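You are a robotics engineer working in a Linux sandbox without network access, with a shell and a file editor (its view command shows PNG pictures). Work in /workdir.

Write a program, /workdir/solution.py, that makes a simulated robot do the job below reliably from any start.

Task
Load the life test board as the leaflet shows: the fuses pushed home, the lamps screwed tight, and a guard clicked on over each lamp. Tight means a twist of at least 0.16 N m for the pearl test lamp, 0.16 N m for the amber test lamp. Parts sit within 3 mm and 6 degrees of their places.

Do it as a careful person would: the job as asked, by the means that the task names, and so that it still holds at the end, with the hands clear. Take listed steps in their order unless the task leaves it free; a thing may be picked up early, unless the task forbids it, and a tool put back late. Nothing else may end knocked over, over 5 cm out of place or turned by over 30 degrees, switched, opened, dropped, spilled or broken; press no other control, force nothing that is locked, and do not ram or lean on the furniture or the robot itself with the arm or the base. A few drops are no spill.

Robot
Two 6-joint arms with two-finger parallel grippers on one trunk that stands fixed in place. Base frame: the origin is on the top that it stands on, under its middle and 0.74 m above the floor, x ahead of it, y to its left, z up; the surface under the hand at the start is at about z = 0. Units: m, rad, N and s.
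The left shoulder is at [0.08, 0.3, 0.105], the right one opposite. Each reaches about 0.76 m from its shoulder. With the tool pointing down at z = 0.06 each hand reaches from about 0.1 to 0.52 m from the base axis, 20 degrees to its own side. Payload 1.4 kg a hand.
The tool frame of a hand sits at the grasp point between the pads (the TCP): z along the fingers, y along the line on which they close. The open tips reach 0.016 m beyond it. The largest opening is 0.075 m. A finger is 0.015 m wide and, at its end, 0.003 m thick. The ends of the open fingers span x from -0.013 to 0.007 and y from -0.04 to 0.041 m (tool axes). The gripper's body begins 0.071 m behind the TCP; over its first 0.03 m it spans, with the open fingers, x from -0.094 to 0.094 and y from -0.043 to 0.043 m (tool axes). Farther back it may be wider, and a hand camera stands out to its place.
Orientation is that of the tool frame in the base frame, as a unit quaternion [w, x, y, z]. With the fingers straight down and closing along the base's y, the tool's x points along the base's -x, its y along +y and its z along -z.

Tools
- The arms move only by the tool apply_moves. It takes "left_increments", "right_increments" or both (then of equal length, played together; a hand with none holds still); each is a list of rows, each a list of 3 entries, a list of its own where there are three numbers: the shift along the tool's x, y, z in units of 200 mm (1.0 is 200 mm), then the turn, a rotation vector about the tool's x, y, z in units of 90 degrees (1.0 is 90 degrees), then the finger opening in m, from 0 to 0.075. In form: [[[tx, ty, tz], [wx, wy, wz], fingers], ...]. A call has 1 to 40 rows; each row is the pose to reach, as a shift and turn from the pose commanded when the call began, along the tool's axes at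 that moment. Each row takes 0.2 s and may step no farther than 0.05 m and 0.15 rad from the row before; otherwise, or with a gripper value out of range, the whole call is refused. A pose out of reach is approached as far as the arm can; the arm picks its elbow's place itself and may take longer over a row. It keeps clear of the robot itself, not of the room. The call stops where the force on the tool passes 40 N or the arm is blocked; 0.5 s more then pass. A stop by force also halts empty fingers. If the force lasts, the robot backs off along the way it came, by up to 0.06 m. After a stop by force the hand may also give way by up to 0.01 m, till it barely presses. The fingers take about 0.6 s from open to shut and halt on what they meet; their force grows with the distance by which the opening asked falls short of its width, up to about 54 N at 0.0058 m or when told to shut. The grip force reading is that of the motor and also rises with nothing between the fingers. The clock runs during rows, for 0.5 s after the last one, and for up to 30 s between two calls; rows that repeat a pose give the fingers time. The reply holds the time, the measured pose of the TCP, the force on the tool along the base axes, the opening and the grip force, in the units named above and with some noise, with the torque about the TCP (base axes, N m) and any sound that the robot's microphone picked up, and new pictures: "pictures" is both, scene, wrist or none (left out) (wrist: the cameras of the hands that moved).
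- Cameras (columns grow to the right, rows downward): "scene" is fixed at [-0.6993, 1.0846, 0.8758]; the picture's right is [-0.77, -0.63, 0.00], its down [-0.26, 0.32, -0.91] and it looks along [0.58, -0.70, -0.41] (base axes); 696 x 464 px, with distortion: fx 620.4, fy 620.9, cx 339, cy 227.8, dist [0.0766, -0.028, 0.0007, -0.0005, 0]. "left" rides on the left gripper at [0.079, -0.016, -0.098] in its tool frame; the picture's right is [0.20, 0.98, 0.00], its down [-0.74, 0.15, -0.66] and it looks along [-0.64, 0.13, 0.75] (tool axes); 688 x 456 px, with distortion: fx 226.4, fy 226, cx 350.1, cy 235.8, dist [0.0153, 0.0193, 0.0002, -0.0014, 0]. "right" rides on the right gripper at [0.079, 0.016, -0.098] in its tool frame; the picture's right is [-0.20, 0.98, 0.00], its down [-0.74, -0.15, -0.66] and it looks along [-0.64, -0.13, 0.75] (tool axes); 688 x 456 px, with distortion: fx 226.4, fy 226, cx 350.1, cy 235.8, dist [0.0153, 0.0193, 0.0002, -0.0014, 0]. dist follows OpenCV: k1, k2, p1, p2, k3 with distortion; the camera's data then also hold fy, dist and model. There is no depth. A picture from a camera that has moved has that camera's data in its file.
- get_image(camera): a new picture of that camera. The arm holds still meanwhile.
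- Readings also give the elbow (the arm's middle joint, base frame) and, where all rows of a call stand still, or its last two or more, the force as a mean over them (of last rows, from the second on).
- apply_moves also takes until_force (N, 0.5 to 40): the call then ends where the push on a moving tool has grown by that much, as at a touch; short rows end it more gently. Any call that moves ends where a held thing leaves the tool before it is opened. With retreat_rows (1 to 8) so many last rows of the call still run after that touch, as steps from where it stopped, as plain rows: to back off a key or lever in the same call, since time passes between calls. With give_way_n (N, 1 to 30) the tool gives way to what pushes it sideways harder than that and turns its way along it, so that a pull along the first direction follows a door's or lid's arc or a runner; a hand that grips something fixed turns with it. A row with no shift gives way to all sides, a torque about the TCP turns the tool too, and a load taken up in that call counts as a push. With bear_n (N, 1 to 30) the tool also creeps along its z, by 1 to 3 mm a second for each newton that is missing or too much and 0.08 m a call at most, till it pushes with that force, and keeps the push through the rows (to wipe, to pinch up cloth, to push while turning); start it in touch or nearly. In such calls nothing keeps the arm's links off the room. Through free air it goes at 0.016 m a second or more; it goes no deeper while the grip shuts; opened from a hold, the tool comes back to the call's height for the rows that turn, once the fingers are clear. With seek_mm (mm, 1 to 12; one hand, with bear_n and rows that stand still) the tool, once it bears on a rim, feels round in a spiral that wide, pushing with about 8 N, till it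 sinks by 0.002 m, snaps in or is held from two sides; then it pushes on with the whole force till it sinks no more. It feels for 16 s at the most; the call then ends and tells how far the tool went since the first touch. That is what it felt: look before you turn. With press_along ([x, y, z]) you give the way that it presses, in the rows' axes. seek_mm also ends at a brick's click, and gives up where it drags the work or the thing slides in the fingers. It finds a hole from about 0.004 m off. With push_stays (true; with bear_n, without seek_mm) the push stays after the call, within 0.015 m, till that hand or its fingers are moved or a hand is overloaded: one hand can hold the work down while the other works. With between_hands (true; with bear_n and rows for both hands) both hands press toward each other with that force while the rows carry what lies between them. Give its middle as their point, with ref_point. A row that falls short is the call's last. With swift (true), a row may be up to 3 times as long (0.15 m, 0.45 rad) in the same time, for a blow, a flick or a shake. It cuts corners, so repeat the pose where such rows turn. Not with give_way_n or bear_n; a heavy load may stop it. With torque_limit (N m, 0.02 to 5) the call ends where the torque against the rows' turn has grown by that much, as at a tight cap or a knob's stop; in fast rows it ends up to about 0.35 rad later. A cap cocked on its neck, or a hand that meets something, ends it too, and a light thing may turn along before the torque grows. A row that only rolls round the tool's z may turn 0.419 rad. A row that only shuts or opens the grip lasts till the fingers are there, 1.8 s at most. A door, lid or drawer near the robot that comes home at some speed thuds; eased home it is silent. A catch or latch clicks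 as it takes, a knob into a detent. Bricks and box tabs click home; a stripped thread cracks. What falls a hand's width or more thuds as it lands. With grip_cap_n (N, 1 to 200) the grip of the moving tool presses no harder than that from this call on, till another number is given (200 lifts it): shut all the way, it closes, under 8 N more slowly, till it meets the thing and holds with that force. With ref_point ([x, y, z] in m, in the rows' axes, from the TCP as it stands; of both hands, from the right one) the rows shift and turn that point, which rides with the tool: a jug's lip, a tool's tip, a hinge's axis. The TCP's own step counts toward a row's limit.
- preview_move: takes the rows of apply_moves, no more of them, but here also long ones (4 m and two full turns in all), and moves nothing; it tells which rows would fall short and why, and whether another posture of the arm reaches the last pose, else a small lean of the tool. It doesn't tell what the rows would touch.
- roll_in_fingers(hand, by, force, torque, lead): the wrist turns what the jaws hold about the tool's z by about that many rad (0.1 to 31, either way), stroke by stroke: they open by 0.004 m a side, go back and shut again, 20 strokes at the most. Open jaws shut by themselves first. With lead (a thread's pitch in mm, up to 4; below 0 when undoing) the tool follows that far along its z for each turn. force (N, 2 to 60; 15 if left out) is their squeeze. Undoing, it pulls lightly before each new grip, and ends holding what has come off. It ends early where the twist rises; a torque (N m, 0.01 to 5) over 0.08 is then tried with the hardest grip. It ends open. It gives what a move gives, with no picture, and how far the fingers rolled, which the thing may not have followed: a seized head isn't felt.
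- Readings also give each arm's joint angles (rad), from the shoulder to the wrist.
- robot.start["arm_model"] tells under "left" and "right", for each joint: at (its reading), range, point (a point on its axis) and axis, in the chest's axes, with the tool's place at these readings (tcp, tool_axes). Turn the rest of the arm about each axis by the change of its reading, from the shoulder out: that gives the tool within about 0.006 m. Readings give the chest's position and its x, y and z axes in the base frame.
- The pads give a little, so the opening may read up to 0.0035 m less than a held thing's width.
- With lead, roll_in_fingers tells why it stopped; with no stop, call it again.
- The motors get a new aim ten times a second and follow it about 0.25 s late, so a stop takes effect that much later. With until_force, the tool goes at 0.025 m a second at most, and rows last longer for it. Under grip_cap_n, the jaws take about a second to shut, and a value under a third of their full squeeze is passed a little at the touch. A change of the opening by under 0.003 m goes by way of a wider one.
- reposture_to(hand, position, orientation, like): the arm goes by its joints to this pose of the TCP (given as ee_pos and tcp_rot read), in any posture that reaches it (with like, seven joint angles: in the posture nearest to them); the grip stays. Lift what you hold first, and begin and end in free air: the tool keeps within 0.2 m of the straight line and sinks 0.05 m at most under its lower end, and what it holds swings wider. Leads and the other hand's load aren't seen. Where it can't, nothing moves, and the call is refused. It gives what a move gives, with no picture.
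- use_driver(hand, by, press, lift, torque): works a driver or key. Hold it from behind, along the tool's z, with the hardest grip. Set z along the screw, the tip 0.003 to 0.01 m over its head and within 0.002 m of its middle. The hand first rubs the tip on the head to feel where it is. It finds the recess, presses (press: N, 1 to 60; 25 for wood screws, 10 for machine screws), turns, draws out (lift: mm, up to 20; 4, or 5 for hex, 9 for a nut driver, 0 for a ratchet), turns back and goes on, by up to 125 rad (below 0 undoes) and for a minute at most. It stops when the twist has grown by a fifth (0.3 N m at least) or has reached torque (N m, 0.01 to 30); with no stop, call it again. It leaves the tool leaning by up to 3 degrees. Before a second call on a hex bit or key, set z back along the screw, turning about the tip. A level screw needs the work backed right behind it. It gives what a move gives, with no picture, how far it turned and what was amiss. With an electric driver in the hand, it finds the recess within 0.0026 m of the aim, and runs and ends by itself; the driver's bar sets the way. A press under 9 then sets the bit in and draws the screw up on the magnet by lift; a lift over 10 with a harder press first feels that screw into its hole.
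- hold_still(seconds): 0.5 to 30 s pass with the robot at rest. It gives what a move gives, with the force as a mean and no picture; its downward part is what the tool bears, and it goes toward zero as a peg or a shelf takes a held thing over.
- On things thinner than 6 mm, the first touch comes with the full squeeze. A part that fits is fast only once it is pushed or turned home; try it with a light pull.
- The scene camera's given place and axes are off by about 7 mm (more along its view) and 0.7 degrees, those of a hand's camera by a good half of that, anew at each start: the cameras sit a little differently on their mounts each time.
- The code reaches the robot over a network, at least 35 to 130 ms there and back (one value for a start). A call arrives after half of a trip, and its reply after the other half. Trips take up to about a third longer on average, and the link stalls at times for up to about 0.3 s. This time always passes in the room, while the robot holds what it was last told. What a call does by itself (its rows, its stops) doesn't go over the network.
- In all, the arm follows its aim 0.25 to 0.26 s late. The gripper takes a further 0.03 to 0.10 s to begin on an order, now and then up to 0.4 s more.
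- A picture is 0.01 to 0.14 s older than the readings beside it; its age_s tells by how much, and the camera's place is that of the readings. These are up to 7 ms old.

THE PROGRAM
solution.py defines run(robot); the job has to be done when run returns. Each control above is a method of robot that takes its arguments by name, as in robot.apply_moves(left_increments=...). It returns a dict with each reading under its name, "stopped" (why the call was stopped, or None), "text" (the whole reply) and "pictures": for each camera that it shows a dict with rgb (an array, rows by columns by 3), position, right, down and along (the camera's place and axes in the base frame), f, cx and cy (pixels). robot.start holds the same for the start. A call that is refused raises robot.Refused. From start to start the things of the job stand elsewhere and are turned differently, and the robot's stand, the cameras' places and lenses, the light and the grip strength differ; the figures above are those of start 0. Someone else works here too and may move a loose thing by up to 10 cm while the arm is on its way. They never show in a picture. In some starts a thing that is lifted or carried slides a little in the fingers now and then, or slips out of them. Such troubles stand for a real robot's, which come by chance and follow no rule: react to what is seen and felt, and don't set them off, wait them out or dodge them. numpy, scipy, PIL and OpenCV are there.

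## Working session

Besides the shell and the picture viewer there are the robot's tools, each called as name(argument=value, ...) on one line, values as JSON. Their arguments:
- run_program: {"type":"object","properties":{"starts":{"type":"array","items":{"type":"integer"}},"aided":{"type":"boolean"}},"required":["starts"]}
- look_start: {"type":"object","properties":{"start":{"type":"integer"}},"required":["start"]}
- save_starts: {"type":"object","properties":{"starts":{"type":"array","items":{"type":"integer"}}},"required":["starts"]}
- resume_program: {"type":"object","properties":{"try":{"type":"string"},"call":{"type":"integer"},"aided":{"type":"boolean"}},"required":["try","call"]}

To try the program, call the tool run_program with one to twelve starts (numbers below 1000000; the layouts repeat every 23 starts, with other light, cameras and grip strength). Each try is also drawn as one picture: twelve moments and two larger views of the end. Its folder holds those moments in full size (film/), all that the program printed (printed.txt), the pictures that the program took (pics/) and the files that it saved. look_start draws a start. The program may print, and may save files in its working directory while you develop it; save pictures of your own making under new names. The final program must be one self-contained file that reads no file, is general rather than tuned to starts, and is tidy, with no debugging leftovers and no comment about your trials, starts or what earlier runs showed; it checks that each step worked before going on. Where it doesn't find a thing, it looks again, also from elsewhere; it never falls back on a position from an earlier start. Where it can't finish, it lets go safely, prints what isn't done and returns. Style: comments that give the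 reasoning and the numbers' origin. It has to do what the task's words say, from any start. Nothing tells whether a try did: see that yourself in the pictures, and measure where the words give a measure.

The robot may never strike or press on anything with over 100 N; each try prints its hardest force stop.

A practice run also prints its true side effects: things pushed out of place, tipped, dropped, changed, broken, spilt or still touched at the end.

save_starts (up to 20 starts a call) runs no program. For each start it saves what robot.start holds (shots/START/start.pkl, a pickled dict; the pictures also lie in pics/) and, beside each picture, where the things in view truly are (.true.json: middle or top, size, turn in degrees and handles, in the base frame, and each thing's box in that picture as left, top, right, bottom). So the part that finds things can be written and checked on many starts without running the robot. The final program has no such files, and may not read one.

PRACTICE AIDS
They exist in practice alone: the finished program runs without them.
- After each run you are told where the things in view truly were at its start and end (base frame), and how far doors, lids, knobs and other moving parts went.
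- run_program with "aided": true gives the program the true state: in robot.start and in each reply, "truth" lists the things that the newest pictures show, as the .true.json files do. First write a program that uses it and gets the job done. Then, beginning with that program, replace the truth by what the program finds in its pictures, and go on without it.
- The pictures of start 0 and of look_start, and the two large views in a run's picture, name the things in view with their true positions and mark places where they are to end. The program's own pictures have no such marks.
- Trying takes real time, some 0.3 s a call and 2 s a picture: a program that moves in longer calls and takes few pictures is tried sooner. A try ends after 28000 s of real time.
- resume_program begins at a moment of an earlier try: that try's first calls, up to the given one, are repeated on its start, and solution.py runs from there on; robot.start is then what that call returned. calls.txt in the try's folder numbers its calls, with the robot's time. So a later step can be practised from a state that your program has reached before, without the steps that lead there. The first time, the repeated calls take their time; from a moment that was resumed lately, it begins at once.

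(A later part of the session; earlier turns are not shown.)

```bash
cd /workdir && sed -n 1280,1720p solution.py
```

```text
# ---------------------------------------------------------------- keeping clear

# The gripper as balls (x, y, z, radius in mm, tool frame), a finger's y counted from its pad.
# Body and camera are drawn some 5 mm too large, for what is known less well away from the fingers.
FINGER_BALLS = np.array([[4, 2, 14, 2], [-3, 2, 14, 2], [-10, 2, 7, 2], [4, 3, 0, 3], [-6, 3, 0, 3], [-16, 2, 0, 2],
                         [3, 4, -14, 4], [-12, 4, -14, 4], [-27, 3, -14, 3], [0, 7, -30, 8], [-20, 7, -30, 8],
                         [-38, 5, -30, 7], [-5, 13, -52, 15], [-30, 12, -52, 15], [-52, 10, -54, 13],
                         [-10, 12, -80, 18], [-44, 12, -80, 18], [-72, 10, -80, 16]]) / 1000
BODY_BALLS = np.array([[x, y, -90, 25] for x in (-8, -44, -76) for y in (-24, 24)]
                      + [[-44, 0, -130, 40], [-44, 0, -175, 42], [85, 0, -108, 32], [40, 0, -125, 22]]) / 1000
FAR_ENOUGH = 0.025     # more clearance than this is not looked for
LEAST_MARGIN = 0.025   # rad that a joint keeps from its end, to be led past its friction


def gripper_balls(opening):
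    finger = FINGER_BALLS + [0, opening / 2, 0, 0]
    return np.vstack([finger, finger * [1, -1, 1, 1], BODY_BALLS])


def rod(a, b, radius):
    z = unit(b - a)
    x = unit(np.cross([0.01, 1, 0.02], z))
    return solid(pose(np.c_[x, np.cross(z, x), z], a), 0, norm(b - a), radius=radius)


class Space:
    """What one arm has to keep clear of, and ways through it."""

    def __init__(self, arm, solids, least_gap):
        self.arm, self.solids, self.least_gap = arm, solids, least_gap

    def distance(self, centres, radii):
        """From a stack of balls to the nearest solid, up to FAR_ENOUGH."""
        points, radii = centres.reshape(-1, 3), np.broadcast_to(radii, centres.shape[:-1]).ravel()
        distance = np.full(len(points), FAR_ENOUGH)
        low, reach = points[:, 2] - radii, radii + FAR_ENOUGH
        for T, half, radius in self.solids:
            size = np.abs(T[:3, :3]) @ half + radius
            near = np.flatnonzero(low < T[2, 3] + size[2] + FAR_ENOUGH)
            near = near[np.abs(points[near, 1] - T[1, 3]) < size[1] + reach[near]]
            beyond = np.maximum(np.abs((points[near] - T[:3, 3]) @ T[:3, :3]) - half, 0)
            distance[near] = np.minimum(distance[near], norm(beyond) - radius - radii[near])
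        return distance.reshape(centres.shape[:-1])

    def clearance(self, q, balls):
        """The least distance from balls that ride with the tool to the solids, bench and upper arm."""
        points, radii = apply(self.arm.calibration.tool(q), balls[:, :3]), balls[:, 3]
        corners = apply(self.arm.calibration.base(), self.arm.chain.corners(q))
        shoulder, upper = corners[..., :1, :], corners[..., 1:2, :] - corners[..., :1, :]
        along = np.clip(((points - shoulder) * upper).sum(-1) / (upper ** 2).sum(-1), 0, 1)
        own = norm(points - shoulder - along[..., None] * upper) - 0.035
        gaps = np.minimum(self.distance(points, radii), np.minimum(points[..., 2], own) - radii)
        # The motor that swings the hand stands out from the wrist by 0.12 m, away from the robot.
        outward = unit(np.cross(corners[..., 3, :] - corners[..., 2, :], turn("z", q[..., 0])[..., :3, 1]))
        return np.minimum(gaps.min(-1), self.distance(corners[..., 3, :] + 0.08 * outward, 0.04))

    def cost(self, q, balls):
        """How awkward each of a stack of short paths is; infinite where it cannot be run."""
        margin = self.arm.chain.margin(q).min(-1)
        cost = np.full(margin.shape, np.inf)
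        able = margin > LEAST_MARGIN
        if able.any():
            clearance = self.clearance(q[able], balls).min(-1)
            tight = (np.maximum(0.012 - clearance, 0) / 0.005) ** 2 + np.maximum(0.1 - margin[able], 0) / 0.1
            cost[able] = np.where(clearance > self.least_gap, tight, np.inf)
        return cost

    def way_out(self, tools, length=0.055):
        """Joint angles that draw the open hand back from grasps, along its fingers."""
        return self.arm.joints_leaning(tools[..., None, :, :] @ shift(0, 0, -np.linspace(0, length, 5)))

    def access(self, tools, opening, rise):
        """The cost of each grasp: the open hand comes or goes, and the shut one rises or sinks."""
        lift = self.arm.joints(shift(0, 0, np.linspace(0, rise + 0.003, 3)) @ tools[..., None, :, :])
        cost = self.cost(lift, gripper_balls(opening - 0.012))
        for posture, extra in self.arm.shunned:
            cost[norm((lift[..., 0, :] - posture) * [0.5, 1, 1, 1, 0.5, 0.3]) < 0.15] += extra
        able = np.isfinite(cost)
        if able.any():
            cost[able] += self.cost(self.way_out(tools[able]), gripper_balls(opening))
        # A near hand is stiffer and surer, and so is a wrist near the middle of its range.
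        far = norm((tools[..., :3, 3] - self.arm.foot)[..., :2])
        # The robot may balk where the gripper's body comes within 0.16 m of the shoulder.
        folded = np.maximum(0.16 - norm(apply(tools, [0.02, 0, -0.1]) - self.arm.foot - 0.1 * UP), 0)
        stretched = np.maximum(0.8 - lift[..., -1, 2], 0)     # the straighter the elbow, the worse it steers
        return (cost + (far / 0.35) ** 2 + 0.3 * lift[..., 0, 5] ** 2 + lift[..., 0, 4] ** 2
                + folded / 0.02 + (stretched / 0.25) ** 2)

    def roomy_opening(self, tool, width, least):
        """The opening for a grasp that leaves the fingers as much room to other things as to the part."""
        openings = least + 0.002 * np.arange(24)
        gaps = np.array([self.clearance(self.way_out(tool), gripper_balls(opening)).min() for opening in openings])
        widest = openings[np.logical_and.accumulate(gaps > min(gaps[0], 0) - 0.0002)][-1]
        return np.clip((width + widest) / 2, least, WIDE_OPEN) if gaps[0] > self.least_gap else least

    def admits(self, tool, rise):
        """Ask the robot about a grasp; one that it will not take is barred from now on."""
        postures = np.vstack([self.arm.joints(shift(0, 0, np.array([0, rise])) @ tool), self.way_out(tool)[2::2]])
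        admitted = self.arm.admits(postures)
        if not admitted:
            self.arm.shunned.append((postures[0], np.inf))
        return admitted

    def waypoints(self, q, anchor):
        """Postures above and beside one, each with the lowest point of the load at some height."""
        tool = self.arm.calibration.tool(q)
        low = apply(tool, anchor)
        radial = (low - self.arm.foot) * [1, 1, 0]
        out, aside = unit(radial), np.cross(UP, unit(radial))
        sideways = [0 * out, 0.04 * out, -0.04 * out, 0.05 * aside, -0.05 * aside, 0.3 * out - radial]
        heights = [z for z in (low[2] + 0.025, low[2] + 0.06, 0.12, 0.145, 0.175) if low[2] < z < 0.2] or [low[2]]
        tools = np.array([shift(x, y, z - low[2]) @ tool for x, y, _ in sideways for z in heights])
        q = self.arm.joints_leaning(tools, anchor, 45 * DEG)
        return q[self.arm.chain.margin(q) > LEAST_MARGIN]

    def route(self, start, goal, balls):
        """Postures that lead from start to goal in straight joint moves, or None.

        A leg costs its length, and more the closer it passes things. Only the legs of the route
        that looks cheapest are examined, till that route is known throughout.
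        """
        ahead = balls[(balls[:, 2] + balls[:, 3]).argmax(), :3] * [1, 0, 1]
        nodes = np.vstack([start, goal, self.waypoints(start, ahead), self.waypoints(goal, ahead)])
        lengths = norm((nodes[:, None] - nodes) * [0.35, 0.3, 0.3, 0.2, 0.2, 0.1])    # about m
        costs, known = 10 * lengths + 0.7, np.zeros(lengths.shape, bool)
        least = min(0.005, self.clearance(nodes[:2], balls).min() - 0.001)
        legs = [(0, 1)]
        while legs:
            runs = [np.linspace(nodes[i], nodes[j], int(lengths[i, j] / 0.012) + 2) for i, j in legs]
            q, cuts = np.vstack(runs), np.cumsum([len(run) for run in runs])[:-1]
            gaps = np.where(self.arm.chain.margin(q) > -0.05, self.clearance(q, balls), -1)
            for (i, j), gap in zip(legs, np.split(gaps, cuts)):
                closeness = (((FAR_ENOUGH - gap) / 0.012) ** 2).mean() * lengths[i, j] / 0.012
                costs[i, j] = costs[j, i] = costs[i, j] + closeness if gap.min() > least else np.inf
                known[i, j] = known[j, i] = True
            total, before = dijkstra(costs, indices=0, return_predecessors=True)
            if np.isinf(total[1]):
                return None
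            path = [1]
            while path[0] != 0:
                path.insert(0, before[path[0]])
            legs = [(i, j) for i, j in zip(path, path[1:]) if not known[i, j]]
            if legs and not known[0, 2]:
                legs = [(i, j) for i in (0, 1) for j in range(2, len(nodes))]
        return nodes[path[1:]]


# ---------------------------------------------------------------- what is known of the bench

# Looks round the bench: azimuth from the arm's foot, distance, and roll (degrees, towards the arm's
# own side). The first five cover all that is within reach, around the gripper's blind sector.
FIRST_LOOKS = ((50, 0.17, -100), (30, 0.2, 25), (20, 0.17, 0), (-50, 0.17, 25), (-60, 0.26, 25))
MORE_LOOKS = ((60, 0.17, 50), (50, 0.17, -50), (0, 0.26, 0), (-60, 0.26, -75), (-60, 0.17, 100))
PARKING = (75, 0.27, 0)     # so far out that the upper arm leans away from the other hand


class Bench:
    """Finds board and parts, and keeps both arms calibrated against the board."""

    def __init__(self, robot):
        readings = dict(robot.start)
        self.arms = [Arm(robot, hand, readings) for hand in HANDS]
        self.board = None
        self.parts = []
        self.homes = {}       # the middle of each kind's parts as they were laid out
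        self.leaflet = []     # its solid
        self.vacated = []     # (kind, pose) of the places in strip and block from which parts were taken
        self.bare_mat = []    # places with room for a guard
        self.first_pictures = []

    def seat(self, kind, station):
        return self.board @ shift(kind.SEAT[0], STATION_Y[station], kind.SEAT[1])

    def part_at(self, kind, station):
        return next((part for part in self.parts if isinstance(part, kind) and part.station == station), None)

    def is_done(self, kind, station):
        part = self.part_at(kind, station)
        return part is not None and part.done

    def stations_with(self, kind):
        return {part.station for part in self.parts if isinstance(part, kind)} - {None}

    def loose(self, kind):
        """The parts that stand neither on the board nor are in a hand."""
        held = [arm.held for arm in self.arms]
        return [part for part in self.parts if isinstance(part, kind) and part.station is None
                and part not in held and not part.fallen]

    def missing(self):
        """Kind and colour of the parts whose whereabouts are not known."""
        known = [part.colour for part in self.parts]
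        return [(kind, colour) for kind in KINDS for colour in sorted(set(kind.COLOURS))
                if known.count(colour) < kind.COLOURS.count(colour)]

    def other(self, arm):
        return self.arms[arm is self.arms[0]]

    def space(self, arm, without=None):
        """The room of one arm while the other is parked."""
        # The arms' own feet, and the camera pole with its foot between them.
        solids = [solid(shift(*each.foot), 0, 0.105, radius=0.045) for each in self.arms]
        pole = (self.arms[0].foot + self.arms[1].foot) / 2 - [arm.chain.foot[0], 0, 0]
        solids += [solid(shift(*pole), 0, 0.03, radius=0.055), solid(shift(*pole), 0, 0.6, radius=0.035)]
        other = self.other(arm)
        corners = apply(other.calibration.base(), other.chain.corners(self.lookout(other, *PARKING)))
        solids += [rod(a, b, 0.07) for a, b in zip(corners, corners[1:])]
        if self.board is not None:
            solids.append(solid(self.board, 0, BOARD_TOP, *BOARD_HALF))
            for y in STATION_Y:
                solids.append(solid(self.board @ shift(BASE_X, y, 0), 0, BASE_TOP, BASE_HALF, BASE_HALF))
                solids.append(solid(self.board @ shift(HOLDER_X, y, 0), 0, HOLDER_TOP, 0.018, 0.018))
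        for part in self.parts:
            if part is not without and part is not arm.held:
                solids += part.solids()
        for kind, T in self.vacated + [(kind, part.pose) for kind in KINDS for part in self.loose(kind)]:
            if kind.RACK and not self.is_on_board(T[:3, 3]):
                solids.append(solid(T, 0, *kind.RACK))
        # A fallen part comes to rest against things, and the fingers have to make do with the room left.
        return Space(arm, solids + self.leaflet, -0.001 if without and without.fallen else 0.002)

    # -- calibration

    def learn_mount(self, arm, picture):
        """The fingers are in every picture; they tell where the camera sits on the hand."""
        calibration = arm.calibration

        def fit_with(place, spread):
            starts = np.zeros((1, 6)) if calibration.finger_views else 0.004 * np.vstack([np.eye(3, 6), -np.eye(3, 6)])
            fit = max((Fit(picture, lambda eye: finger_edges(arm.hand, picture.opening), place, spread,
                           (4, 3, 2) if calibration.finger_views else (12, 8, 5, 3, 2), start, 0 * picture.hidden)
                       for start in starts), key=lambda f: f.score)
            return fit if fit.share > 0.6 else None

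        if calibration.learn(lambda x: inv(calibration.mount(x)), fit_with):
            calibration.finger_views += 1

    def learn_pose(self, arm, picture, found=None):
        """Calibrate the arm against the board; found is a fit of it from a search of the picture."""
        calibration = arm.calibration
        arm.orient(picture)
        covered, hidden = [self.stations_with(kind) for kind in KINDS], picture.hidden.copy()
        for part in self.parts:
            if part is arm.held:
                part.cover(picture, hidden, arm.tool @ arm.hold)
            elif part.station is not None:
                part.cover(picture, hidden, part.pose)

        def fit_with(place, spread):
            sure = calibration.board_views >= 6
            start = difference(found.pose, place(np.zeros(6))) if found else None
            fit = Fit(picture, lambda eye: board_edges(eye, *covered), place, spread,
                      (5, 4, 3, 2) if sure or found else (10, 8, 5, 3, 2), start, hidden)
            return fit if fit.count >= 30 and fit.share > (0.5 if sure else 0.6) else None

        if calibration.learn(lambda x: inv(calibration.tool(picture.q, picture.heading, x) @ calibration.mount(x))
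                             @ self.board, fit_with):
            calibration.board_views += 1
        arm.orient(picture)

    def look(self, arm):
        picture = arm.picture()
        self.learn_pose(arm, picture)
        return picture

    def calibrate(self, arm, pictures):
        """Begin with the picture that shows most of the board; that one also fixes the frame."""
        for picture in pictures[:max(0, 4 - arm.calibration.finger_views)]:
            self.learn_mount(arm, picture)
        first = None
        if not arm.calibration.board_views:
            fits = []
            for picture in pictures:
                arm.orient(picture)
                fit = find_board(picture)
                if fit and fit.share > 0.7 and fit.count > 100:
                    fits.append((fit, picture))
            if not fits:
                return
            fit, first = max(fits, key=lambda pair: pair[0].score)
            if self.board is None:
                # Level the board about the camera, whose place is better known than its lean.
                seen = first.pose @ fit.pose
                level = turn("z", yaw_of(seen))
                x, y, _ = first.pose[:3, 3] - apply(level, inv(fit.pose)[:3, 3])
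                self.board = shift(x, y, 0) @ level
            self.learn_pose(arm, first, fit)
        for picture in sorted(pictures, key=lambda p: norm(p.pose[:3, 3] - self.board[:3, 3])):
            if picture is not first:
                self.learn_pose(arm, picture)

    # -- the loose parts

    def is_on_board(self, point):
        return (np.abs(apply(inv(self.board), point)[:2]) < BOARD_HALF).all()

    def take_stock(self, pictures, kind):
        """Bring the loose parts of a kind up to date: someone may have moved them."""
        fallen = [part.grip_point for part in self.parts if part.fallen and isinstance(part, kind)]
        seen = [part for picture in pictures for part in find_parts(picture, kind)
                if not self.is_on_board(part.grip_point)
                and all(norm((part.grip_point - point)[:2]) > 0.035 for point in fallen)]
        if seen and kind not in self.homes:
            places, evidence = np.array([part.grip_point for part in seen]), np.array([part.evidence for part in seen])
            together = max((evidence * (norm(places - place) < kind.RANGE) for place in places), key=sum)
            self.homes[kind] = together @ places / together.sum()
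        known, confirmed = self.loose(kind), []
        for sight in sorted(seen, key=lambda part: -part.quality):
            if norm(sight.grip_point - self.homes[kind]) > kind.RANGE:
                continue
            part = next((part for part in known + confirmed if part.colour == sight.colour
                         and norm(part.grip_point - sight.grip_point) < 0.025), sight)
            if part not in confirmed:
                confirmed.append(part)
                if sight.quality > 0.3 * part.quality:
                    part.pose, part.quality = sight.pose, sight.quality
            if part is not sight:
                part.evidence += sight.evidence
        unseen = [part for part in known if part not in confirmed
                  and not any(part.is_gone(picture) for picture in pictures)]
        self.parts = [part for part in self.parts if part not in known]
        # There are no more parts than the board takes; the best attested ones count.
        for part in sorted(confirmed + unseen, key=lambda part: -min(part.evidence, 1 if part in confirmed else 0.4)):
            if sum(other.colour == part.colour for other in self.parts) < kind.COLOURS.count(part.colour):
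                self.parts.append(part)

    def locate(self, part, picture, height_spread=0.0015):
        """Measure a part from close by; tells whether it is there.

        One on the board stands where its seat has it, even if its outline fades into what lies behind,
        and a fallen one lies as it was examined, even if other things hide it from here.
        """
        lean = 0.04 if part.fallen else 0.01
        fit = part.fit(picture, part.pose, [0.005, 0.005, height_spread, lean, lean, 0.1], (10, 6, 4, 3, 2),
                       picture.hidden_between, part.fallen)
        shown = fit.count >= part.FEWEST_POINTS and fit.share > part.LEAST_SHARE
        if shown:
            part.pose = picture.pose @ fit.pose if part.fallen else part.upright(picture.pose @ fit.pose)
        return shown or part.fallen or (part.station is not None and not part.is_gone(picture))

    def measure_hold(self, arm, picture):
        """Measure how the part lies in the hand; tells whether it is there.

        Between the pads it can only slide along them or swing about the line on which they close.
        """
        part, camera = arm.held, inv(arm.calibration.mount())
        centre = np.array([part.NIP[0], 0, part.NIP[1]])

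        def fit_with(spread, reaches, start=None):
            return Fit(picture, lambda eye: part.edges(eye, True),
                       lambda x: camera @ about(centre, twist(x)) @ arm.taken,
                       spread, reaches, start, picture.hidden_between)

        fit = fit_with([0.001, 0.0005, 0.001, part.WOBBLE, 0.03, part.WOBBLE], (5, 3, 2))
        if fit.share < 0.8:
            # A fuse that was picked off the bench faces the camera, so that its swing does not show.
            most = 0.02 if part.fallen and not part.ROUND else 0.2
            spread = [0.006, 0.0007, 0.006, 2 * part.WOBBLE, 1.25 * most, 2 * part.WOBBLE]
            slid = max((fit_with(spread, (10, 7, 4, 3, 2), [x, 0, z, 0, swing, 0])
                        for x, z in ((0, 0), (0, 0.007), (0.006, 0.003), (-0.006, 0.003))
                        for swing in (0, most, -most)), key=lambda f: f.score)
            if slid.score > fit.score + 0.15 * slid.count and slid.share > 0.55:
                fit, arm.taken = slid, inv(camera) @ slid.pose
        shown = fit.count >= 10 and fit.share > part.LEAST_SHARE
        if shown:
            arm.hold = inv(camera) @ fit.pose
        return shown

    def map_mat(self, pictures, cell=0.005):
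        """The mat is bare where some picture shows it; a part needs that for 0.05 m all round."""
        bare = white = 0
        for picture in pictures:
            places, rgb, seen = top_view(picture, 0, cell)
            bare = bare | (seen & is_colour(rgb, "green") & (norm(places - picture.pose[:3, 3]) < 0.55))
            white = white + (seen & is_colour(rgb, "pearl")) - 2 * (seen & is_colour(rgb, "green"))
        bare = cv2.morphologyEx(bare.astype(np.uint8), cv2.MORPH_CLOSE, np.ones((3, 3), np.uint8))   # guards' rings
        room = cv2.distanceTransform(bare, cv2.DIST_L2, 5) * cell
        self.bare_mat = places[::6, ::6][((room > 0.05) & (places[..., 0] > 0.08))[::6, ::6]]     # ahead of the arms
        behind = apply(inv(self.board), places)[..., 0] > BOARD_HALF[0]
        self.leaflet = find_leaflet(places, (white > 1) & (bare == 0) & behind, cell)

    # -- getting about and looking round

    def travel(self, arm, goal, opening=None):
        """Go to a posture by a clear way, with the other arm parked."""
        self.park(self.other(arm))
        balls = gripper_balls(max(arm.opening, opening or 0))
        if arm.held:
            balls = np.vstack([balls, [np.r_[apply(arm.hold, z * UP), radius] for z, radius in arm.held.BALLS]])
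        route = self.space(arm).route(arm.q, goal, balls)
        if route is None:
            raise Mishap(f"the {arm.hand} hand has no clear way")
        arm.follow(route, pace=0.03 if arm.held else 0.04, pause=1, fingers=opening)

    def lookout(self, arm, azimuth, distance, roll):
        """A posture 0.2 m up: clear above all parts, whatever the arm's error."""
        above = shift(*arm.chain.foot) @ turn("z", arm.side * azimuth * DEG) @ shift(distance, 0, 0.2)
        q = arm.chain.solve(above @ turn("y", -12 * DEG) @ DOWN)
        return q + [0, 0, 0, 0, 0, -arm.side * roll * DEG]

    def rise(self, arm):
        """Straight up from wherever the hand is, to the height of the lookouts."""
        tool = arm.tool
        if tool[2, 3] < 0.18:
            heights = np.linspace(0, 0.2 - tool[2, 3], 4)[1:]
            arm.follow(arm.joints_leaning(shift(0, 0, heights) @ tool, most=45 * DEG))

    def park(self, arm):
        parking = self.lookout(arm, *PARKING)
        if np.abs(arm.q - parking).max() > 0.1:
            self.rise(arm)
            arm.follow([parking])

    def look_round(self, arm, looks):
        self.park(self.other(arm))
        self.rise(arm)
        pictures = []
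        for look in looks:
            arm.follow([self.lookout(arm, *look)], fingers=WIDE_OPEN)
            pictures.append(arm.picture())
        self.calibrate(arm, pictures)
        for picture in pictures:
            arm.orient(picture)
        return pictures

    def look_at(self, point):
        """Pictures of a point from close by and from three sides."""
        arm = min(self.arms, key=lambda arm: abs(norm(point - arm.foot) - 0.25))
        x, y, _ = point - arm.foot
        above = (shift(*arm.foot) @ turn("z", np.arctan2(y, x))
                 @ shift(np.clip(np.hypot(x, y), 0.17, 0.4), 0, point[2] + np.array([0.1, 0.14, 0.18])))
        pictures = []
        for roll in (-80, 0, 80):
            postures = arm.joints_leaning(above @ turn("z", roll * DEG) @ DOWN, most=45 * DEG)
            for q in postures[self.space(arm).cost(postures[:, None], gripper_balls(WIDE_OPEN)) < 1][:1]:
                self.travel(arm, q, WIDE_OPEN)
                pictures.append(self.look(arm))
        return pictures

    def examine(self, part, pictures):
```

```bash
cd /workdir && sed -n 1720,2040p solution.py
```

```text
    def examine(self, part, pictures):
        """See how a stray part lies, and whether it is one at all."""
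        point, kind = part.grip_point, type(part)
        agreement, T = part.search(pictures + self.look_at(point), point)
        if agreement < kind.LEAST_AGREEMENT or not self.is_new(part, apply(T, kind.GRIP_Z * UP), 0.01):
            self.parts.remove(part)
            return
        part.pose = T if tilt_of(T) > 5 * DEG else part.upright(T)
        part.waiting, part.evidence = True, 1.0
        part.rise = max(FALLEN_RISE, kind.SEAT_RISE * (self.is_on_board(T[:3, 3]) and tilt_of(T) < 45 * DEG))
        # A round bulb shows its lean only to some 25 degrees; but right over a seat, a part stands in it.
        for station in set(STATIONS) - self.stations_with(kind):
            off_seat = (part.upright(T) - self.seat(kind, station))[:3, 3]
            if tilt_of(T) < 25 * DEG and norm(off_seat * [1, 1, 0.4]) < 0.005:
                part.pose, part.station = part.upright(T), station

    def is_new(self, part, point, distance):
        """Whether all other known parts of this one's colour are that far from a point."""
        return all(norm(point - other.grip_point) > distance
                   for other in self.parts if other.colour == part.colour and other is not part)

    def find_strays(self, pictures):
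        """Search for the missing parts wherever their colour has turned up since the first look round."""
        for kind, colour in self.missing():
            sample = kind(colour, None)
            fits = [sample.search(pictures, point) for point in new_patches(pictures, self.first_pictures, kind, colour)
                    if self.is_new(sample, point, 2 * kind.BLOB)]
            for agreement, T in sorted(fits, key=lambda fit: -fit[0])[:3]:
                part = kind(colour, T)
                if (agreement > 0.7 * kind.LEAST_AGREEMENT and (kind, colour) in self.missing()
                        and self.is_new(part, part.grip_point, 2 * kind.BLOB)):
                    self.parts.append(part)
                    self.examine(part, pictures)

    def survey(self):
        """Look round with both hands, and from other places too if something is missing."""
        pictures = []
        for looks in (FIRST_LOOKS, MORE_LOOKS):
            for arm in self.arms:
                pictures += self.look_round(arm, looks)
            calibrated = all(arm.calibration.board_views for arm in self.arms)
            if calibrated or (looks is MORE_LOOKS and self.board is not None):
                known = list(self.parts)
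                self.map_mat(pictures)
                for kind in KINDS:
                    self.take_stock(pictures, kind)
                if self.first_pictures:
                    # A fallen part may pass for a standing one: a round one from one side, a fuse from any.
                    for part in [part for part in self.parts if part not in known]:
                        if part.evidence < 1.5 or not part.ROUND:
                            self.examine(part, pictures)
                    self.find_strays(pictures)
                if not self.missing():
                    break
        self.first_pictures = self.first_pictures or pictures


# ---------------------------------------------------------------- who takes what

RELAY_COST = 8.0     # of setting a part down on the way, in the units of Space.access
MAT_LEEWAY = 0.022   # the mat has no hole to miss, and far from the board heights are less sure

# Where a part is to go: its pose, the lift that frees it, the station if it is one, whether it stays,
# and how much too high it may seem to rest.
Spot = namedtuple("Spot", "pose rise station final leeway", defaults=(None, False, 0.005))
Leg = namedtuple("Leg", "cost arm part grasp spot skew", defaults=(np.eye(4),))


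def cheapest(legs):
    return min(legs, key=lambda leg: leg.cost, default=Leg(np.inf, None, None, None, None))


def dearer(leg, extra):
    return leg._replace(cost=leg.cost + extra)


def grasp_costs(bench, part, spot):
    """For each arm, what the part's grasps cost with the part at the spot."""
    grasps, unsure = part.grasps()
    tools, openings = spot.pose @ grasps, part.opening(grasps)
    costs = {arm: np.where(tools[..., 2, 2] < -0.3, unsure, np.inf) for arm in bench.arms}     # from above only
    for arm, opening in product(bench.arms, np.unique(openings)):
        alike = (openings == opening) & np.isfinite(costs[arm])
        if alike.any():
            costs[arm][alike] += bench.space(arm, part).access(tools[alike], opening, spot.rise)
    return costs


def best_leg(part, take, put, spot=None):
    """The cheapest leg to a spot, given the grasp costs at both ends."""
    legs, grasps = [], part.grasps()[0]
    for arm in take:
        total = take[arm] + (put[arm].min(1, keepdims=True) if part.ROUND else put[arm])
        best = np.unravel_index(total.argmin(), total.shape)
        legs.append(Leg(total[best], arm, part, grasps[best], spot))
    return cheapest(legs)


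def seat_spot(bench, kind, station, final=True):
    return Spot(bench.seat(kind, station), kind.SEAT_RISE, station, final, 0.005 if final else 0.008)


def mat_places(bench, room, rank, count):
    """Places on the bare mat with that much room round them and between them, the lowest in rank first."""
    space, places = bench.space(bench.arms[0]), []
    for place in sorted(bench.bare_mat, key=rank):
        if (len(places) < count and all(norm(place - other) > room for other in places)
                and space.distance(place + 0.01 * UP, room) >= FAR_ENOUGH):
            places.append(place)
    return places


def resting_spots(bench, kind, station):
    """Where a part can wait: a guard on the mat, a fuse or lamp only in a free place of board or rack."""
    if kind is Guard:
        middle = (bench.arms[0].foot + bench.arms[1].foot) / 2 + [0.15, 0, 0]
        places = mat_places(bench, 0.035, lambda place: norm((place - middle) * [1, 2, 0]), 10)
        for arm in bench.arms:
            places += mat_places(bench, 0.07, lambda place: norm(place - arm.foot - [0.25, 0, 0]), 3)
        return [Spot(shift(*place), kind.FREE_RISE, leeway=MAT_LEEWAY) for place in places]
    seats = [seat_spot(bench, kind, other, False) for other in STATIONS if other != station]
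    holes = [Spot(T, kind.FREE_RISE) for owner, T in bench.vacated if owner is kind]
    taken = [part.pose[:2, 3] for part in bench.parts if all(part is not arm.held for arm in bench.arms)]
    return [spot for spot in seats + holes if all(norm(spot.pose[:2, 3] - place) > 0.02 for place in taken)]


def lying_spots(bench, part):
    """Where a part can be laid down with room for a slanting hand: at an easy distance, any way round."""
    places = [place for arm, room in product(bench.arms, (0.08, 0.035))
              for place in mat_places(bench, room, lambda place: abs(norm(place - arm.foot) - 0.3)
                                      + 0.2 * norm(place - part.grip_point), 2)]
    return [Spot(shift(*place) @ turn("z", heading * DEG) @ T, FALLEN_RISE, leeway=MAT_LEEWAY)
            for place, heading, T in product(places, range(0, 360, 45), part.lying())]


def plan_transfer(bench, kind, station, parts):
    """The next leg of the cheapest way to bring one of the parts to the station.

    It counts in what the other parts will cost, so that none is left for a station out of its reach.
    """
    sample, seat = kind(kind.COLOURS[station], None), seat_spot(bench, kind, station)
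    takes = [grasp_costs(bench, part, part) for part in parts]
    puts = [grasp_costs(bench, part, seat) for part in parts]
    others = [grasp_costs(bench, sample, seat_spot(bench, kind, other)) for other in STATIONS
              if kind.COLOURS[other] == sample.colour and other != station and not bench.is_done(kind, other)]
    later = np.array([[min(best_leg(sample, take, put).cost, 2.5 * RELAY_COST) for put in others] for take in takes])
    extras = []
    for i, part in enumerate(parts):
        rest = np.delete(later, i, 0)
        extras.append(0.8 * rest[linear_sum_assignment(rest)].sum() - RELAY_COST * part.waiting)
    choices = list(zip(parts, takes, puts, extras))
    best = cheapest(dearer(best_leg(part, take, put, seat), extra) for part, take, put, extra in choices)
    if best.cost - extras[parts.index(best.part)] > RELAY_COST + 6:
        for spot in resting_spots(bench, kind, station):
            between = grasp_costs(bench, sample, spot)
            for part, take, put, extra in choices:
                onward = RELAY_COST + best_leg(part, between, put).cost
                best = cheapest([best, dearer(best_leg(part, take, between, spot), onward + extra)])
    return best


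def plan_rescue(bench, part, station):
    """The next leg for a fallen part: to stand it up, or first to lay it where a hand can do that.

    The hand cannot get level with the bench. So it takes the part at a slant of up to 45 degrees,
    and stands it up at the slant that is left. Where no hand gets square to a fuse, it is taken
    askew, and the pads turn it as they shut.
    """
    kind = type(part)
    spots = resting_spots(bench, kind, station)
    if kind is not Guard and kind.COLOURS[station] == part.colour and not bench.part_at(kind, station):
        spots.append(seat_spot(bench, kind, station, False))
    if not part.ROUND:
        spots += [spot._replace(pose=spot.pose @ turn("z", np.pi)) for spot in spots]
    puts = [grasp_costs(bench, part, spot) for spot in spots]

    def stand_up(take):
        return cheapest(best_leg(part, take, put, spot) for put, spot in zip(puts, spots))

    for angle in (0,) if part.ROUND else (0, 25, -25):
        skew = inv(part.pose) @ about(part.grip_point, turn("z", angle * DEG)) @ part.pose
        take = grasp_costs(bench, part, Spot(part.pose @ skew, part.rise))
        best = stand_up(take)
        if best.cost > 3 * RELAY_COST and np.isfinite(list(take.values())).any():
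            for spot in lying_spots(bench, part):
                between = grasp_costs(bench, part, spot)
                leg = best_leg(part, take, between, spot)
                if leg.cost < best.cost:
                    # In the open it is better off even if it has to be turned over once more.
                    best = cheapest([best, dearer(leg, min(stand_up(between).cost, 20 * RELAY_COST))])
        if np.isfinite(best.cost):
            break
    return best._replace(skew=skew)


def plan_strokes(bench, lamp):
    """The arm that can turn a lamp farthest with upright fingers, and the yaws of that stroke."""
    yaws = np.arange(270, -271, -7.5) * DEG      # a right-hand thread goes in clockwise
    low = lamp.upright(shift(0, 0, -lamp.THREAD) @ bench.seat(Lamp, lamp.station))
    strokes = []
    for arm in bench.arms:
        able = bench.space(arm, lamp).access(low @ lamp.grasp(yaws, 0), lamp.opening(None), lamp.THREAD) < 8
        runs = np.split(np.arange(len(yaws)), np.flatnonzero(np.diff(able)) + 1)
        strokes += [(arm, yaws[run]) for run in runs if able[run[0]] and len(run) > 3]
    if not strokes:
        raise Mishap(f"no hand can turn the lamp at station {lamp.station + 1}")
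    return max(strokes, key=lambda stroke: len(stroke[1]) - 30 * norm(low[:3, 3] - stroke[0].foot))


# ---------------------------------------------------------------- the job

STEPS = 30           # that one part may take, mishaps included; two or three do as a rule
HEADROOM = 0.012     # a part arrives this much higher than it needs, in case it slid in the fingers
TOUCH = 4            # N, to be sure that a part rests on its seat before it is let go
CATCH = 0.0095       # a fuse stands 7 mm high on its catch, and 12 mm if it has missed the holes
TIGHT = 0.16         # N m, as the task asks
FIRM = TIGHT + 0.25  # the reading that proves it: the wrist's own friction adds up to 0.15 N m
# Tries at finding a hole, in mm along and across the camera's line of sight; along it is less sure.
SEARCH = ((0, 0), (0, 0), (2, 0), (-2, 0), (0, 1.5), (0, -1.5), (4, 0), (-4, 0))
TROUBLES = (Mishap, np.linalg.LinAlgError, cv2.error)     # a fit that degenerates is tried again like any step


class Job:
    """Brings the parts to their stations step by step, and checks each step."""

    def __init__(self, robot):
        self.bench = Bench(robot)
        self.spot = None          # where the part in the hand is to go
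        self.misses = 0           # how often it has failed to get there
        self.attempt = None       # the arm and posture last aimed at, to be shunned after a mishap
        self.touched = None       # the part that the fingers last went for
        self.troubled = False     # a step broke off, so that a hand may be anywhere
        self.searching = False    # a part has gone astray
        self.dead_ends = 0        # how often there was no way to serve the station

    # -- single steps

    def lose(self, part, how):
        if part in self.bench.parts:
            self.bench.parts.remove(part)
        self.searching = bool(self.bench.missing())
        raise Mishap(f"the {part} {how}")

    def approach(self, arm, part, grasp):
        """Bring the open fingers round a part, looking from just above it and again from there."""
        bench, planned, opening = self.bench, part.grip_point, part.opening(grasp)
        self.attempt, self.touched = (arm, arm.joints(part.pose @ grasp)), part
        if part.fallen:
            opening = bench.space(arm, part).roomy_opening(part.pose @ grasp, part.width(grasp), opening)
        bench.travel(arm, bench.space(arm).way_out(part.pose @ grasp)[-1], opening)
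        picture, known = bench.look(arm), len(bench.parts)
        for kind in KINDS:
            if bench.loose(kind) and not part.fallen:
                bench.take_stock([picture], kind)
        if part not in bench.parts or not bench.locate(part, picture):
            self.lose(part, "is not where it was")
        if len(bench.parts) < known:
            self.searching = True
            raise Mishap("another part has been moved, and may now stand in the way")
        if norm(part.grip_point - planned) > 0.015:
            raise Mishap(f"the {part} has moved")
        # Halfway down, the tips are about to pass the part, with 5 mm to spare, or less by a fallen one.
        way = bench.space(arm).way_out(part.pose @ grasp)[::-1]
        arm.follow(way[:3], pace=0.015)
        arm.settle(arm.calibration.tool(way[2], arm.heading), tolerance=0.001 if part.fallen else 0.002, height=0.2)
        arm.follow(way[3:], pace=0.01)
        before = part.grip_point
        if not bench.locate(part, bench.look(arm)) or norm(part.grip_point - before) > 0.008:
            raise Mishap(f"the {part} does not show between the fingers")
        arm.settle(part.pose @ grasp, tolerance=0.001, height=0.8)

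    def shut_on(self, arm, part, grasp):
        arm.grip(0, grip_cap_n=part.SQUEEZE)
        if arm.opening < part.width(grasp) / 3:
            self.lose(part, "is not between the fingers")
        # At this squeeze the pads give by 1 to 2 mm.
        if not -0.0028 < arm.opening - part.width(grasp) < 0.002:
            raise Mishap(f"the fingers did not close on the {part}")

    def pick(self, arm, part, grasp, skew):
        bench = self.bench
        self.approach(arm, part, skew @ grasp)
        self.shut_on(arm, part, grasp)
        if part.RACK and part in bench.loose(type(part)) and not part.waiting:
            bench.vacated.append((type(part), part.pose))
        x, _, z = apply(inv(arm.tool), part.grip_point) - apply(inv(grasp), part.GRIP_Z * UP)
        arm.held, part.station, self.touched = part, None, None
        arm.hold = arm.taken = shift(x, 0, z) @ inv(grasp)
        self.lift(arm, part.rise)

    def lift(self, arm, rise):
        heights = np.linspace(0, rise, int(rise / 0.007) + 2)[1:]
        arm.follow(arm.joints_leaning(shift(0, 0, heights) @ arm.tool, arm.hold[:3, 3]), pace=0.01)

    def feel_hold(self, arm):
        """The fingers shut when a part slips out of them."""
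        part = arm.held
        if arm.opening < part.width(inv(arm.hold)) / 3:
            arm.held = None
            self.lose(part, "slipped out of the fingers")

    def check_hold(self, arm):
        """Make sure that the part is still in the hand, and measure how it lies there."""
        self.feel_hold(arm)
        # Of a part that was picked off the bench, the fingers may hide most.
        if not self.bench.measure_hold(arm, self.bench.look(arm)) and not arm.held.fallen:
            raise Mishap(f"the {arm.held} does not show in the hand")

    def turns_at(self, arm, spot):
        """The poses that the held part may take at a spot, and what each costs."""
        part, grasp = arm.held, inv(arm.hold)
        targets = spot.pose @ turn("z", part.YAWS if part.ROUND else np.zeros(1))
        return targets, self.bench.space(arm, part).access(targets @ grasp, part.opening(grasp), spot.rise)

    def best_turn(self, arm, spot):
        while True:
            targets, costs = self.turns_at(arm, spot)
            if np.isinf(costs.min()):
                raise Mishap(f"the {arm.held} lies too awkwardly in the hand")
            if self.bench.space(arm).admits(targets[costs.argmin()] @ inv(arm.hold), spot.rise):
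                return targets[costs.argmin()]
```

```bash
cd /workdir && sed -n 2040,2280p solution.py
```

```text
                return targets[costs.argmin()]

    def insert(self, arm, spot, target):
        """Line the held part up over its target, lower it and push it home; tells whether it went in."""
        part, above = arm.held, shift(0, 0, spot.rise) @ target

        def height():
            return (arm.tool @ arm.hold)[2, 3] - target[2, 3]

        arm.move(above @ inv(arm.hold), pace=0.006)
        self.check_hold(arm)
        arm.settle(above @ inv(arm.hold), arm.hold[:3, 3])
        clicks = arm.clicks
        arm.move(target @ inv(arm.hold), pace=0.004 if spot.rise < 0.05 else 0.008, free=False)
        snaps = spot.final and part.SNAPS
        if height() > CATCH or not snaps:
            arm.press(TOUCH, arm.hold[:3, 3])
        if not snaps:
            # A lamp that only waits in a holder may sink past the thread.
            return (-0.003 if spot.final else -0.012) < height() < spot.leeway
        if height() > CATCH:
            return False
        for force in (part.PUSH, 1.5 * part.PUSH):
            arm.press(force, arm.hold[:3, 3])
            if arm.clicks > clicks:
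                return True
        # With no click, a light pull tells: 10 mm of the soft arm's give are some 7 N.
        pushed = height()
        arm.move(shift(0, 0, 0.01) @ arm.tool, free=False)
        return pushed > -0.004 and height() < min(0.003, pushed + 0.005)

    def place(self, arm, spot):
        """Bring the held part to a spot, and let go once it is in."""
        part, target = arm.held, self.best_turn(arm, spot)
        self.attempt = arm, arm.joints(target @ inv(arm.hold))
        high = shift(0, 0, spot.rise + HEADROOM) @ target @ inv(arm.hold)
        self.bench.travel(arm, arm.joints_leaning(high, arm.hold[:3, 3]))
        self.check_hold(arm)
        sight = unit(((arm.tool @ arm.hold)[:3, 3] - (arm.tool @ MOUNT[arm.hand])[:3, 3]) * [1, 1, 0])
        offsets = np.array(SEARCH) / 1000 @ [sight, np.cross(UP, sight)]
        if not any(self.insert(arm, spot, shift(*offset) @ target) for offset in offsets):
            raise Mishap(f"the {part} did not go in")
        arm.grip(part.opening(inv(arm.hold)))
        arm.held = None
        part.pose, part.rise, part.station = spot.pose, spot.rise, spot.station
        part.waiting = not spot.final
        self.withdraw(arm)
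        if not self.bench.locate(part, self.bench.look(arm), 0.004):
            self.lose(part, "does not show where it was set")
        part.rise += max(0, spot.pose[2, 3] - part.pose[2, 3])
        # Its seat centres a part; one picture measures it only to some 4 mm.
        part.done = spot.final and part.SNAPS and norm(part.pose[:3, 3] - spot.pose[:3, 3]) < 0.008

    def withdraw(self, arm):
        arm.follow(self.bench.space(arm).way_out(arm.tool)[1:], pace=0.015)

    def stroke(self, arm, lamp, yaws):
        """Turn the gripped lamp, following its thread down; tells whether it has become tight."""
        start = lamp.pose
        to_go = (start[2, 3] - self.bench.seat(Lamp, lamp.station)[2, 3] + lamp.THREAD) / lamp.LEAD
        # A stop takes effect 0.25 s late, so the wrist slows down where the seat may come.
        slow = np.clip(to_go - 2.5, 0, yaws[0] - yaws[-1])
        angles = np.r_[np.arange(0, slow, 0.13), np.arange(slow, yaws[0] - yaws[-1] + 0.01, 0.08)][1:]
        path = shift(0, 0, -lamp.LEAD * angles) @ start @ lamp.grasp(yaws[0] - angles, 0)
        reply = arm.follow(arm.joints(path), free=False, torque_limit=TIGHT)
        turned = (yaws[0] - yaw_of(inv(start) @ arm.tool) + 0.5) % (2 * np.pi) - 0.5
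        lamp.pose = shift(0, 0, -lamp.LEAD * turned) @ start
        if reply["stopped"]:
            # The wrist springs back after a stop, so the last twist is given step by step.
            for _ in range(8):
                arm.send([arm.aim + [0, 0, 0, 0, 0, 0.025]] * 2)
                if arm.twist > FIRM:
                    return to_go - turned < 8     # else it has jammed high up on its thread
        return False

    def tighten(self, lamp):
        """Screw a lamp in, stroke by stroke, till the wrist feels the twist."""
        arm, yaws = plan_strokes(self.bench, lamp)
        grasps = lamp.grasp(yaws, 0)
        self.approach(arm, lamp, grasps[0])
        for _ in range(int(lamp.THREAD / lamp.LEAD / (yaws[0] - yaws[-1])) + 4):
            self.shut_on(arm, lamp, grasps[0])
            lamp.done = self.stroke(arm, lamp, yaws)
            arm.grip(lamp.opening(None))
            if lamp.done:
                break
            back = arm.joints(lamp.pose @ grasps[::-1])
            arm.follow(back[back[:, 5] < max(arm.q[5], back[-1, 5] + 0.01)])
            arm.settle(lamp.pose @ grasps[0], tolerance=0.0014)
        else:
            raise Mishap(f"the {lamp} does not get tight")
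        self.withdraw(arm)
        self.bench.locate(lamp, self.bench.look(arm), 0.004)

    def fetch(self, kind, station):
        """Take up the part that is to move next; a fallen one comes first, for it may be in the way."""
        bench, there = self.bench, self.bench.part_at(kind, station)
        fallen = [part for part in bench.parts if part.fallen and isinstance(part, kind)]
        parts = [part for part in bench.parts
                 if part.colour == kind.COLOURS[station] and not part.done and not part.fallen]
        leg = cheapest(plan_rescue(bench, part, station) for part in fallen)
        if np.isinf(leg.cost) and parts:
            leg = plan_transfer(bench, kind, station, [there] if there else parts)
        if np.isinf(leg.cost):
            self.searching, self.dead_ends = True, self.dead_ends + 1
            raise Mishap(f"no {kind(kind.COLOURS[station], None)} is known that a hand can bring")
        bench.park(bench.other(leg.arm))
        if bench.space(leg.arm).admits(leg.part.pose @ leg.skew @ leg.grasp, leg.part.rise):
            self.spot, self.misses = leg.spot, 0
            self.pick(leg.arm, leg.part, leg.grasp, leg.skew)

    # -- after a mishap

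    def divert(self, arm, station):
        """Choose the easiest spot for setting the held part down, so that it can be gripped anew."""
        for spots in (resting_spots(self.bench, type(arm.held), station), lying_spots(self.bench, arm.held)):
            costs = [self.turns_at(arm, spot)[1].min() for spot in spots]
            if min(costs, default=np.inf) < np.inf:
                self.spot = spots[np.argmin(costs)]
                return

    def tidy_up(self, station):
        """Get the hands into free air, and see to it that the next try is not the same as the last."""
        if self.attempt:
            self.attempt[0].shunned.append((self.attempt[1], 1.5))
            self.attempt = None
        for arm in self.bench.arms:
            if arm.held:
                arm.send([arm.aim] * 3)     # time for the fingers to shut if they have become empty
                self.feel_hold(arm)
                for site in (arm.held, self.spot):
                    x, y, z = site.pose[:3, 3] - (arm.tool @ arm.hold)[:3, 3]
                    if np.hypot(x, y) < 0.03 and z + site.rise > 0.004:
                        self.lift(arm, z + site.rise)
                self.misses += 1
                if self.misses >= 6:
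                    part = arm.held
                    self.let_go(arm)
                    self.lose(part, "had to be laid aside")
                elif self.misses >= 3:
                    self.divert(arm, station)
            elif arm.tool[2, 3] < 0.16:
                if arm.fingers == 0:
                    arm.grip(min(arm.opening + 0.015, WIDE_OPEN))
                self.withdraw(arm)
        self.troubled = False

    # -- the whole of it

    def step(self, kind, station):
        """Do the next thing on the way to having a part of this kind fast at the station."""
        bench, there = self.bench, self.bench.part_at(kind, station)
        carrier = next((arm for arm in bench.arms if arm.held), None)
        try:
            if self.troubled:
                self.tidy_up(station)
            elif carrier:
                self.place(carrier, self.spot)
            elif self.touched in bench.parts and self.touched.fallen:
                pushed, self.touched = self.touched, None
                bench.examine(pushed, [])
                self.searching |= pushed not in bench.parts
            elif self.searching:
                bench.survey()
                self.searching = False
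            elif there and kind is Lamp:
                self.tighten(there)
            else:
                self.fetch(kind, station)
        except TROUBLES as mishap:
            print(f"Station {station + 1}: {mishap}.")
            self.troubled = True

    def load(self, kind):
        """Serve all stations, twice over if need be; tells whether all are done.

        Those farthest from the parts come first, while other seats are still free to pass a part on.
        """
        bench = self.bench
        home = bench.homes.get(kind, np.zeros(3))
        for station in 2 * sorted(STATIONS, key=lambda n: -norm(bench.seat(kind, n)[:3, 3] - home)):
            self.dead_ends = 0
            for _ in range(STEPS):
                there = bench.part_at(kind, station)
                if self.dead_ends > 1 or (there and (there.done or there.colour != kind.COLOURS[station])):
                    break
                self.step(kind, station)
        return all(bench.is_done(kind, station) for station in STATIONS)

    def finish(self):
        """Set down what is still in a hand, take both hands away and tell what is not done."""
        bench = self.bench
        for arm in bench.arms:
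            try:
                if arm.held:
                    self.let_go(arm)
                elif self.troubled:
                    self.tidy_up(None)
                bench.park(arm)
            except TROUBLES as mishap:
                print(f"While finishing: {mishap}.")
        for kind, station in product(KINDS, STATIONS):
            if not bench.is_done(kind, station):
                print(f"Not done: the {kind.name} at station {station + 1}.")

    def let_go(self, arm):
        """Lower the held part onto the bare mat, however it lies in the hand, and open the fingers."""
        bench, part = self.bench, arm.held
        for place in mat_places(bench, 0.06, lambda place: abs(norm(place - arm.foot) - 0.27), 1):
            x, y, _ = place - arm.foot
            tool = shift(*place) @ turn("z", np.arctan2(y, x)) @ DOWN
            depth = max([0.018] + [apply(arm.hold, z * UP)[2] + radius for z, radius in part.BALLS])
            bench.travel(arm, arm.joints_leaning(shift(0, 0, depth + 0.02) @ tool))
            if arm.hold[2, 2] < -0.95:     # it hangs straight, so that it can stand on its foot
                depth = min(depth, arm.hold[2, 3] + 0.003)
            arm.move(shift(0, 0, depth) @ tool, free=False)
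        arm.grip(part.opening(inv(arm.hold)))
        arm.held = None

    def begin(self):
        """Find the board, looking round up to three times; tells whether it was found."""
        for _ in range(3):
            try:
                for arm in self.bench.arms:
                    arm.relax()
                self.bench.survey()
            except TROUBLES as mishap:
                print(f"While looking round: {mishap}.")
            if self.bench.board is not None:
                return True
        print("The board is nowhere to be seen.")
        return False


def run(robot):
    job = Job(robot)
    if job.begin() and all(job.load(kind) for kind in KINDS):      # in the leaflet's order, each kind in full
        print("The board is loaded.")
    job.finish()
```

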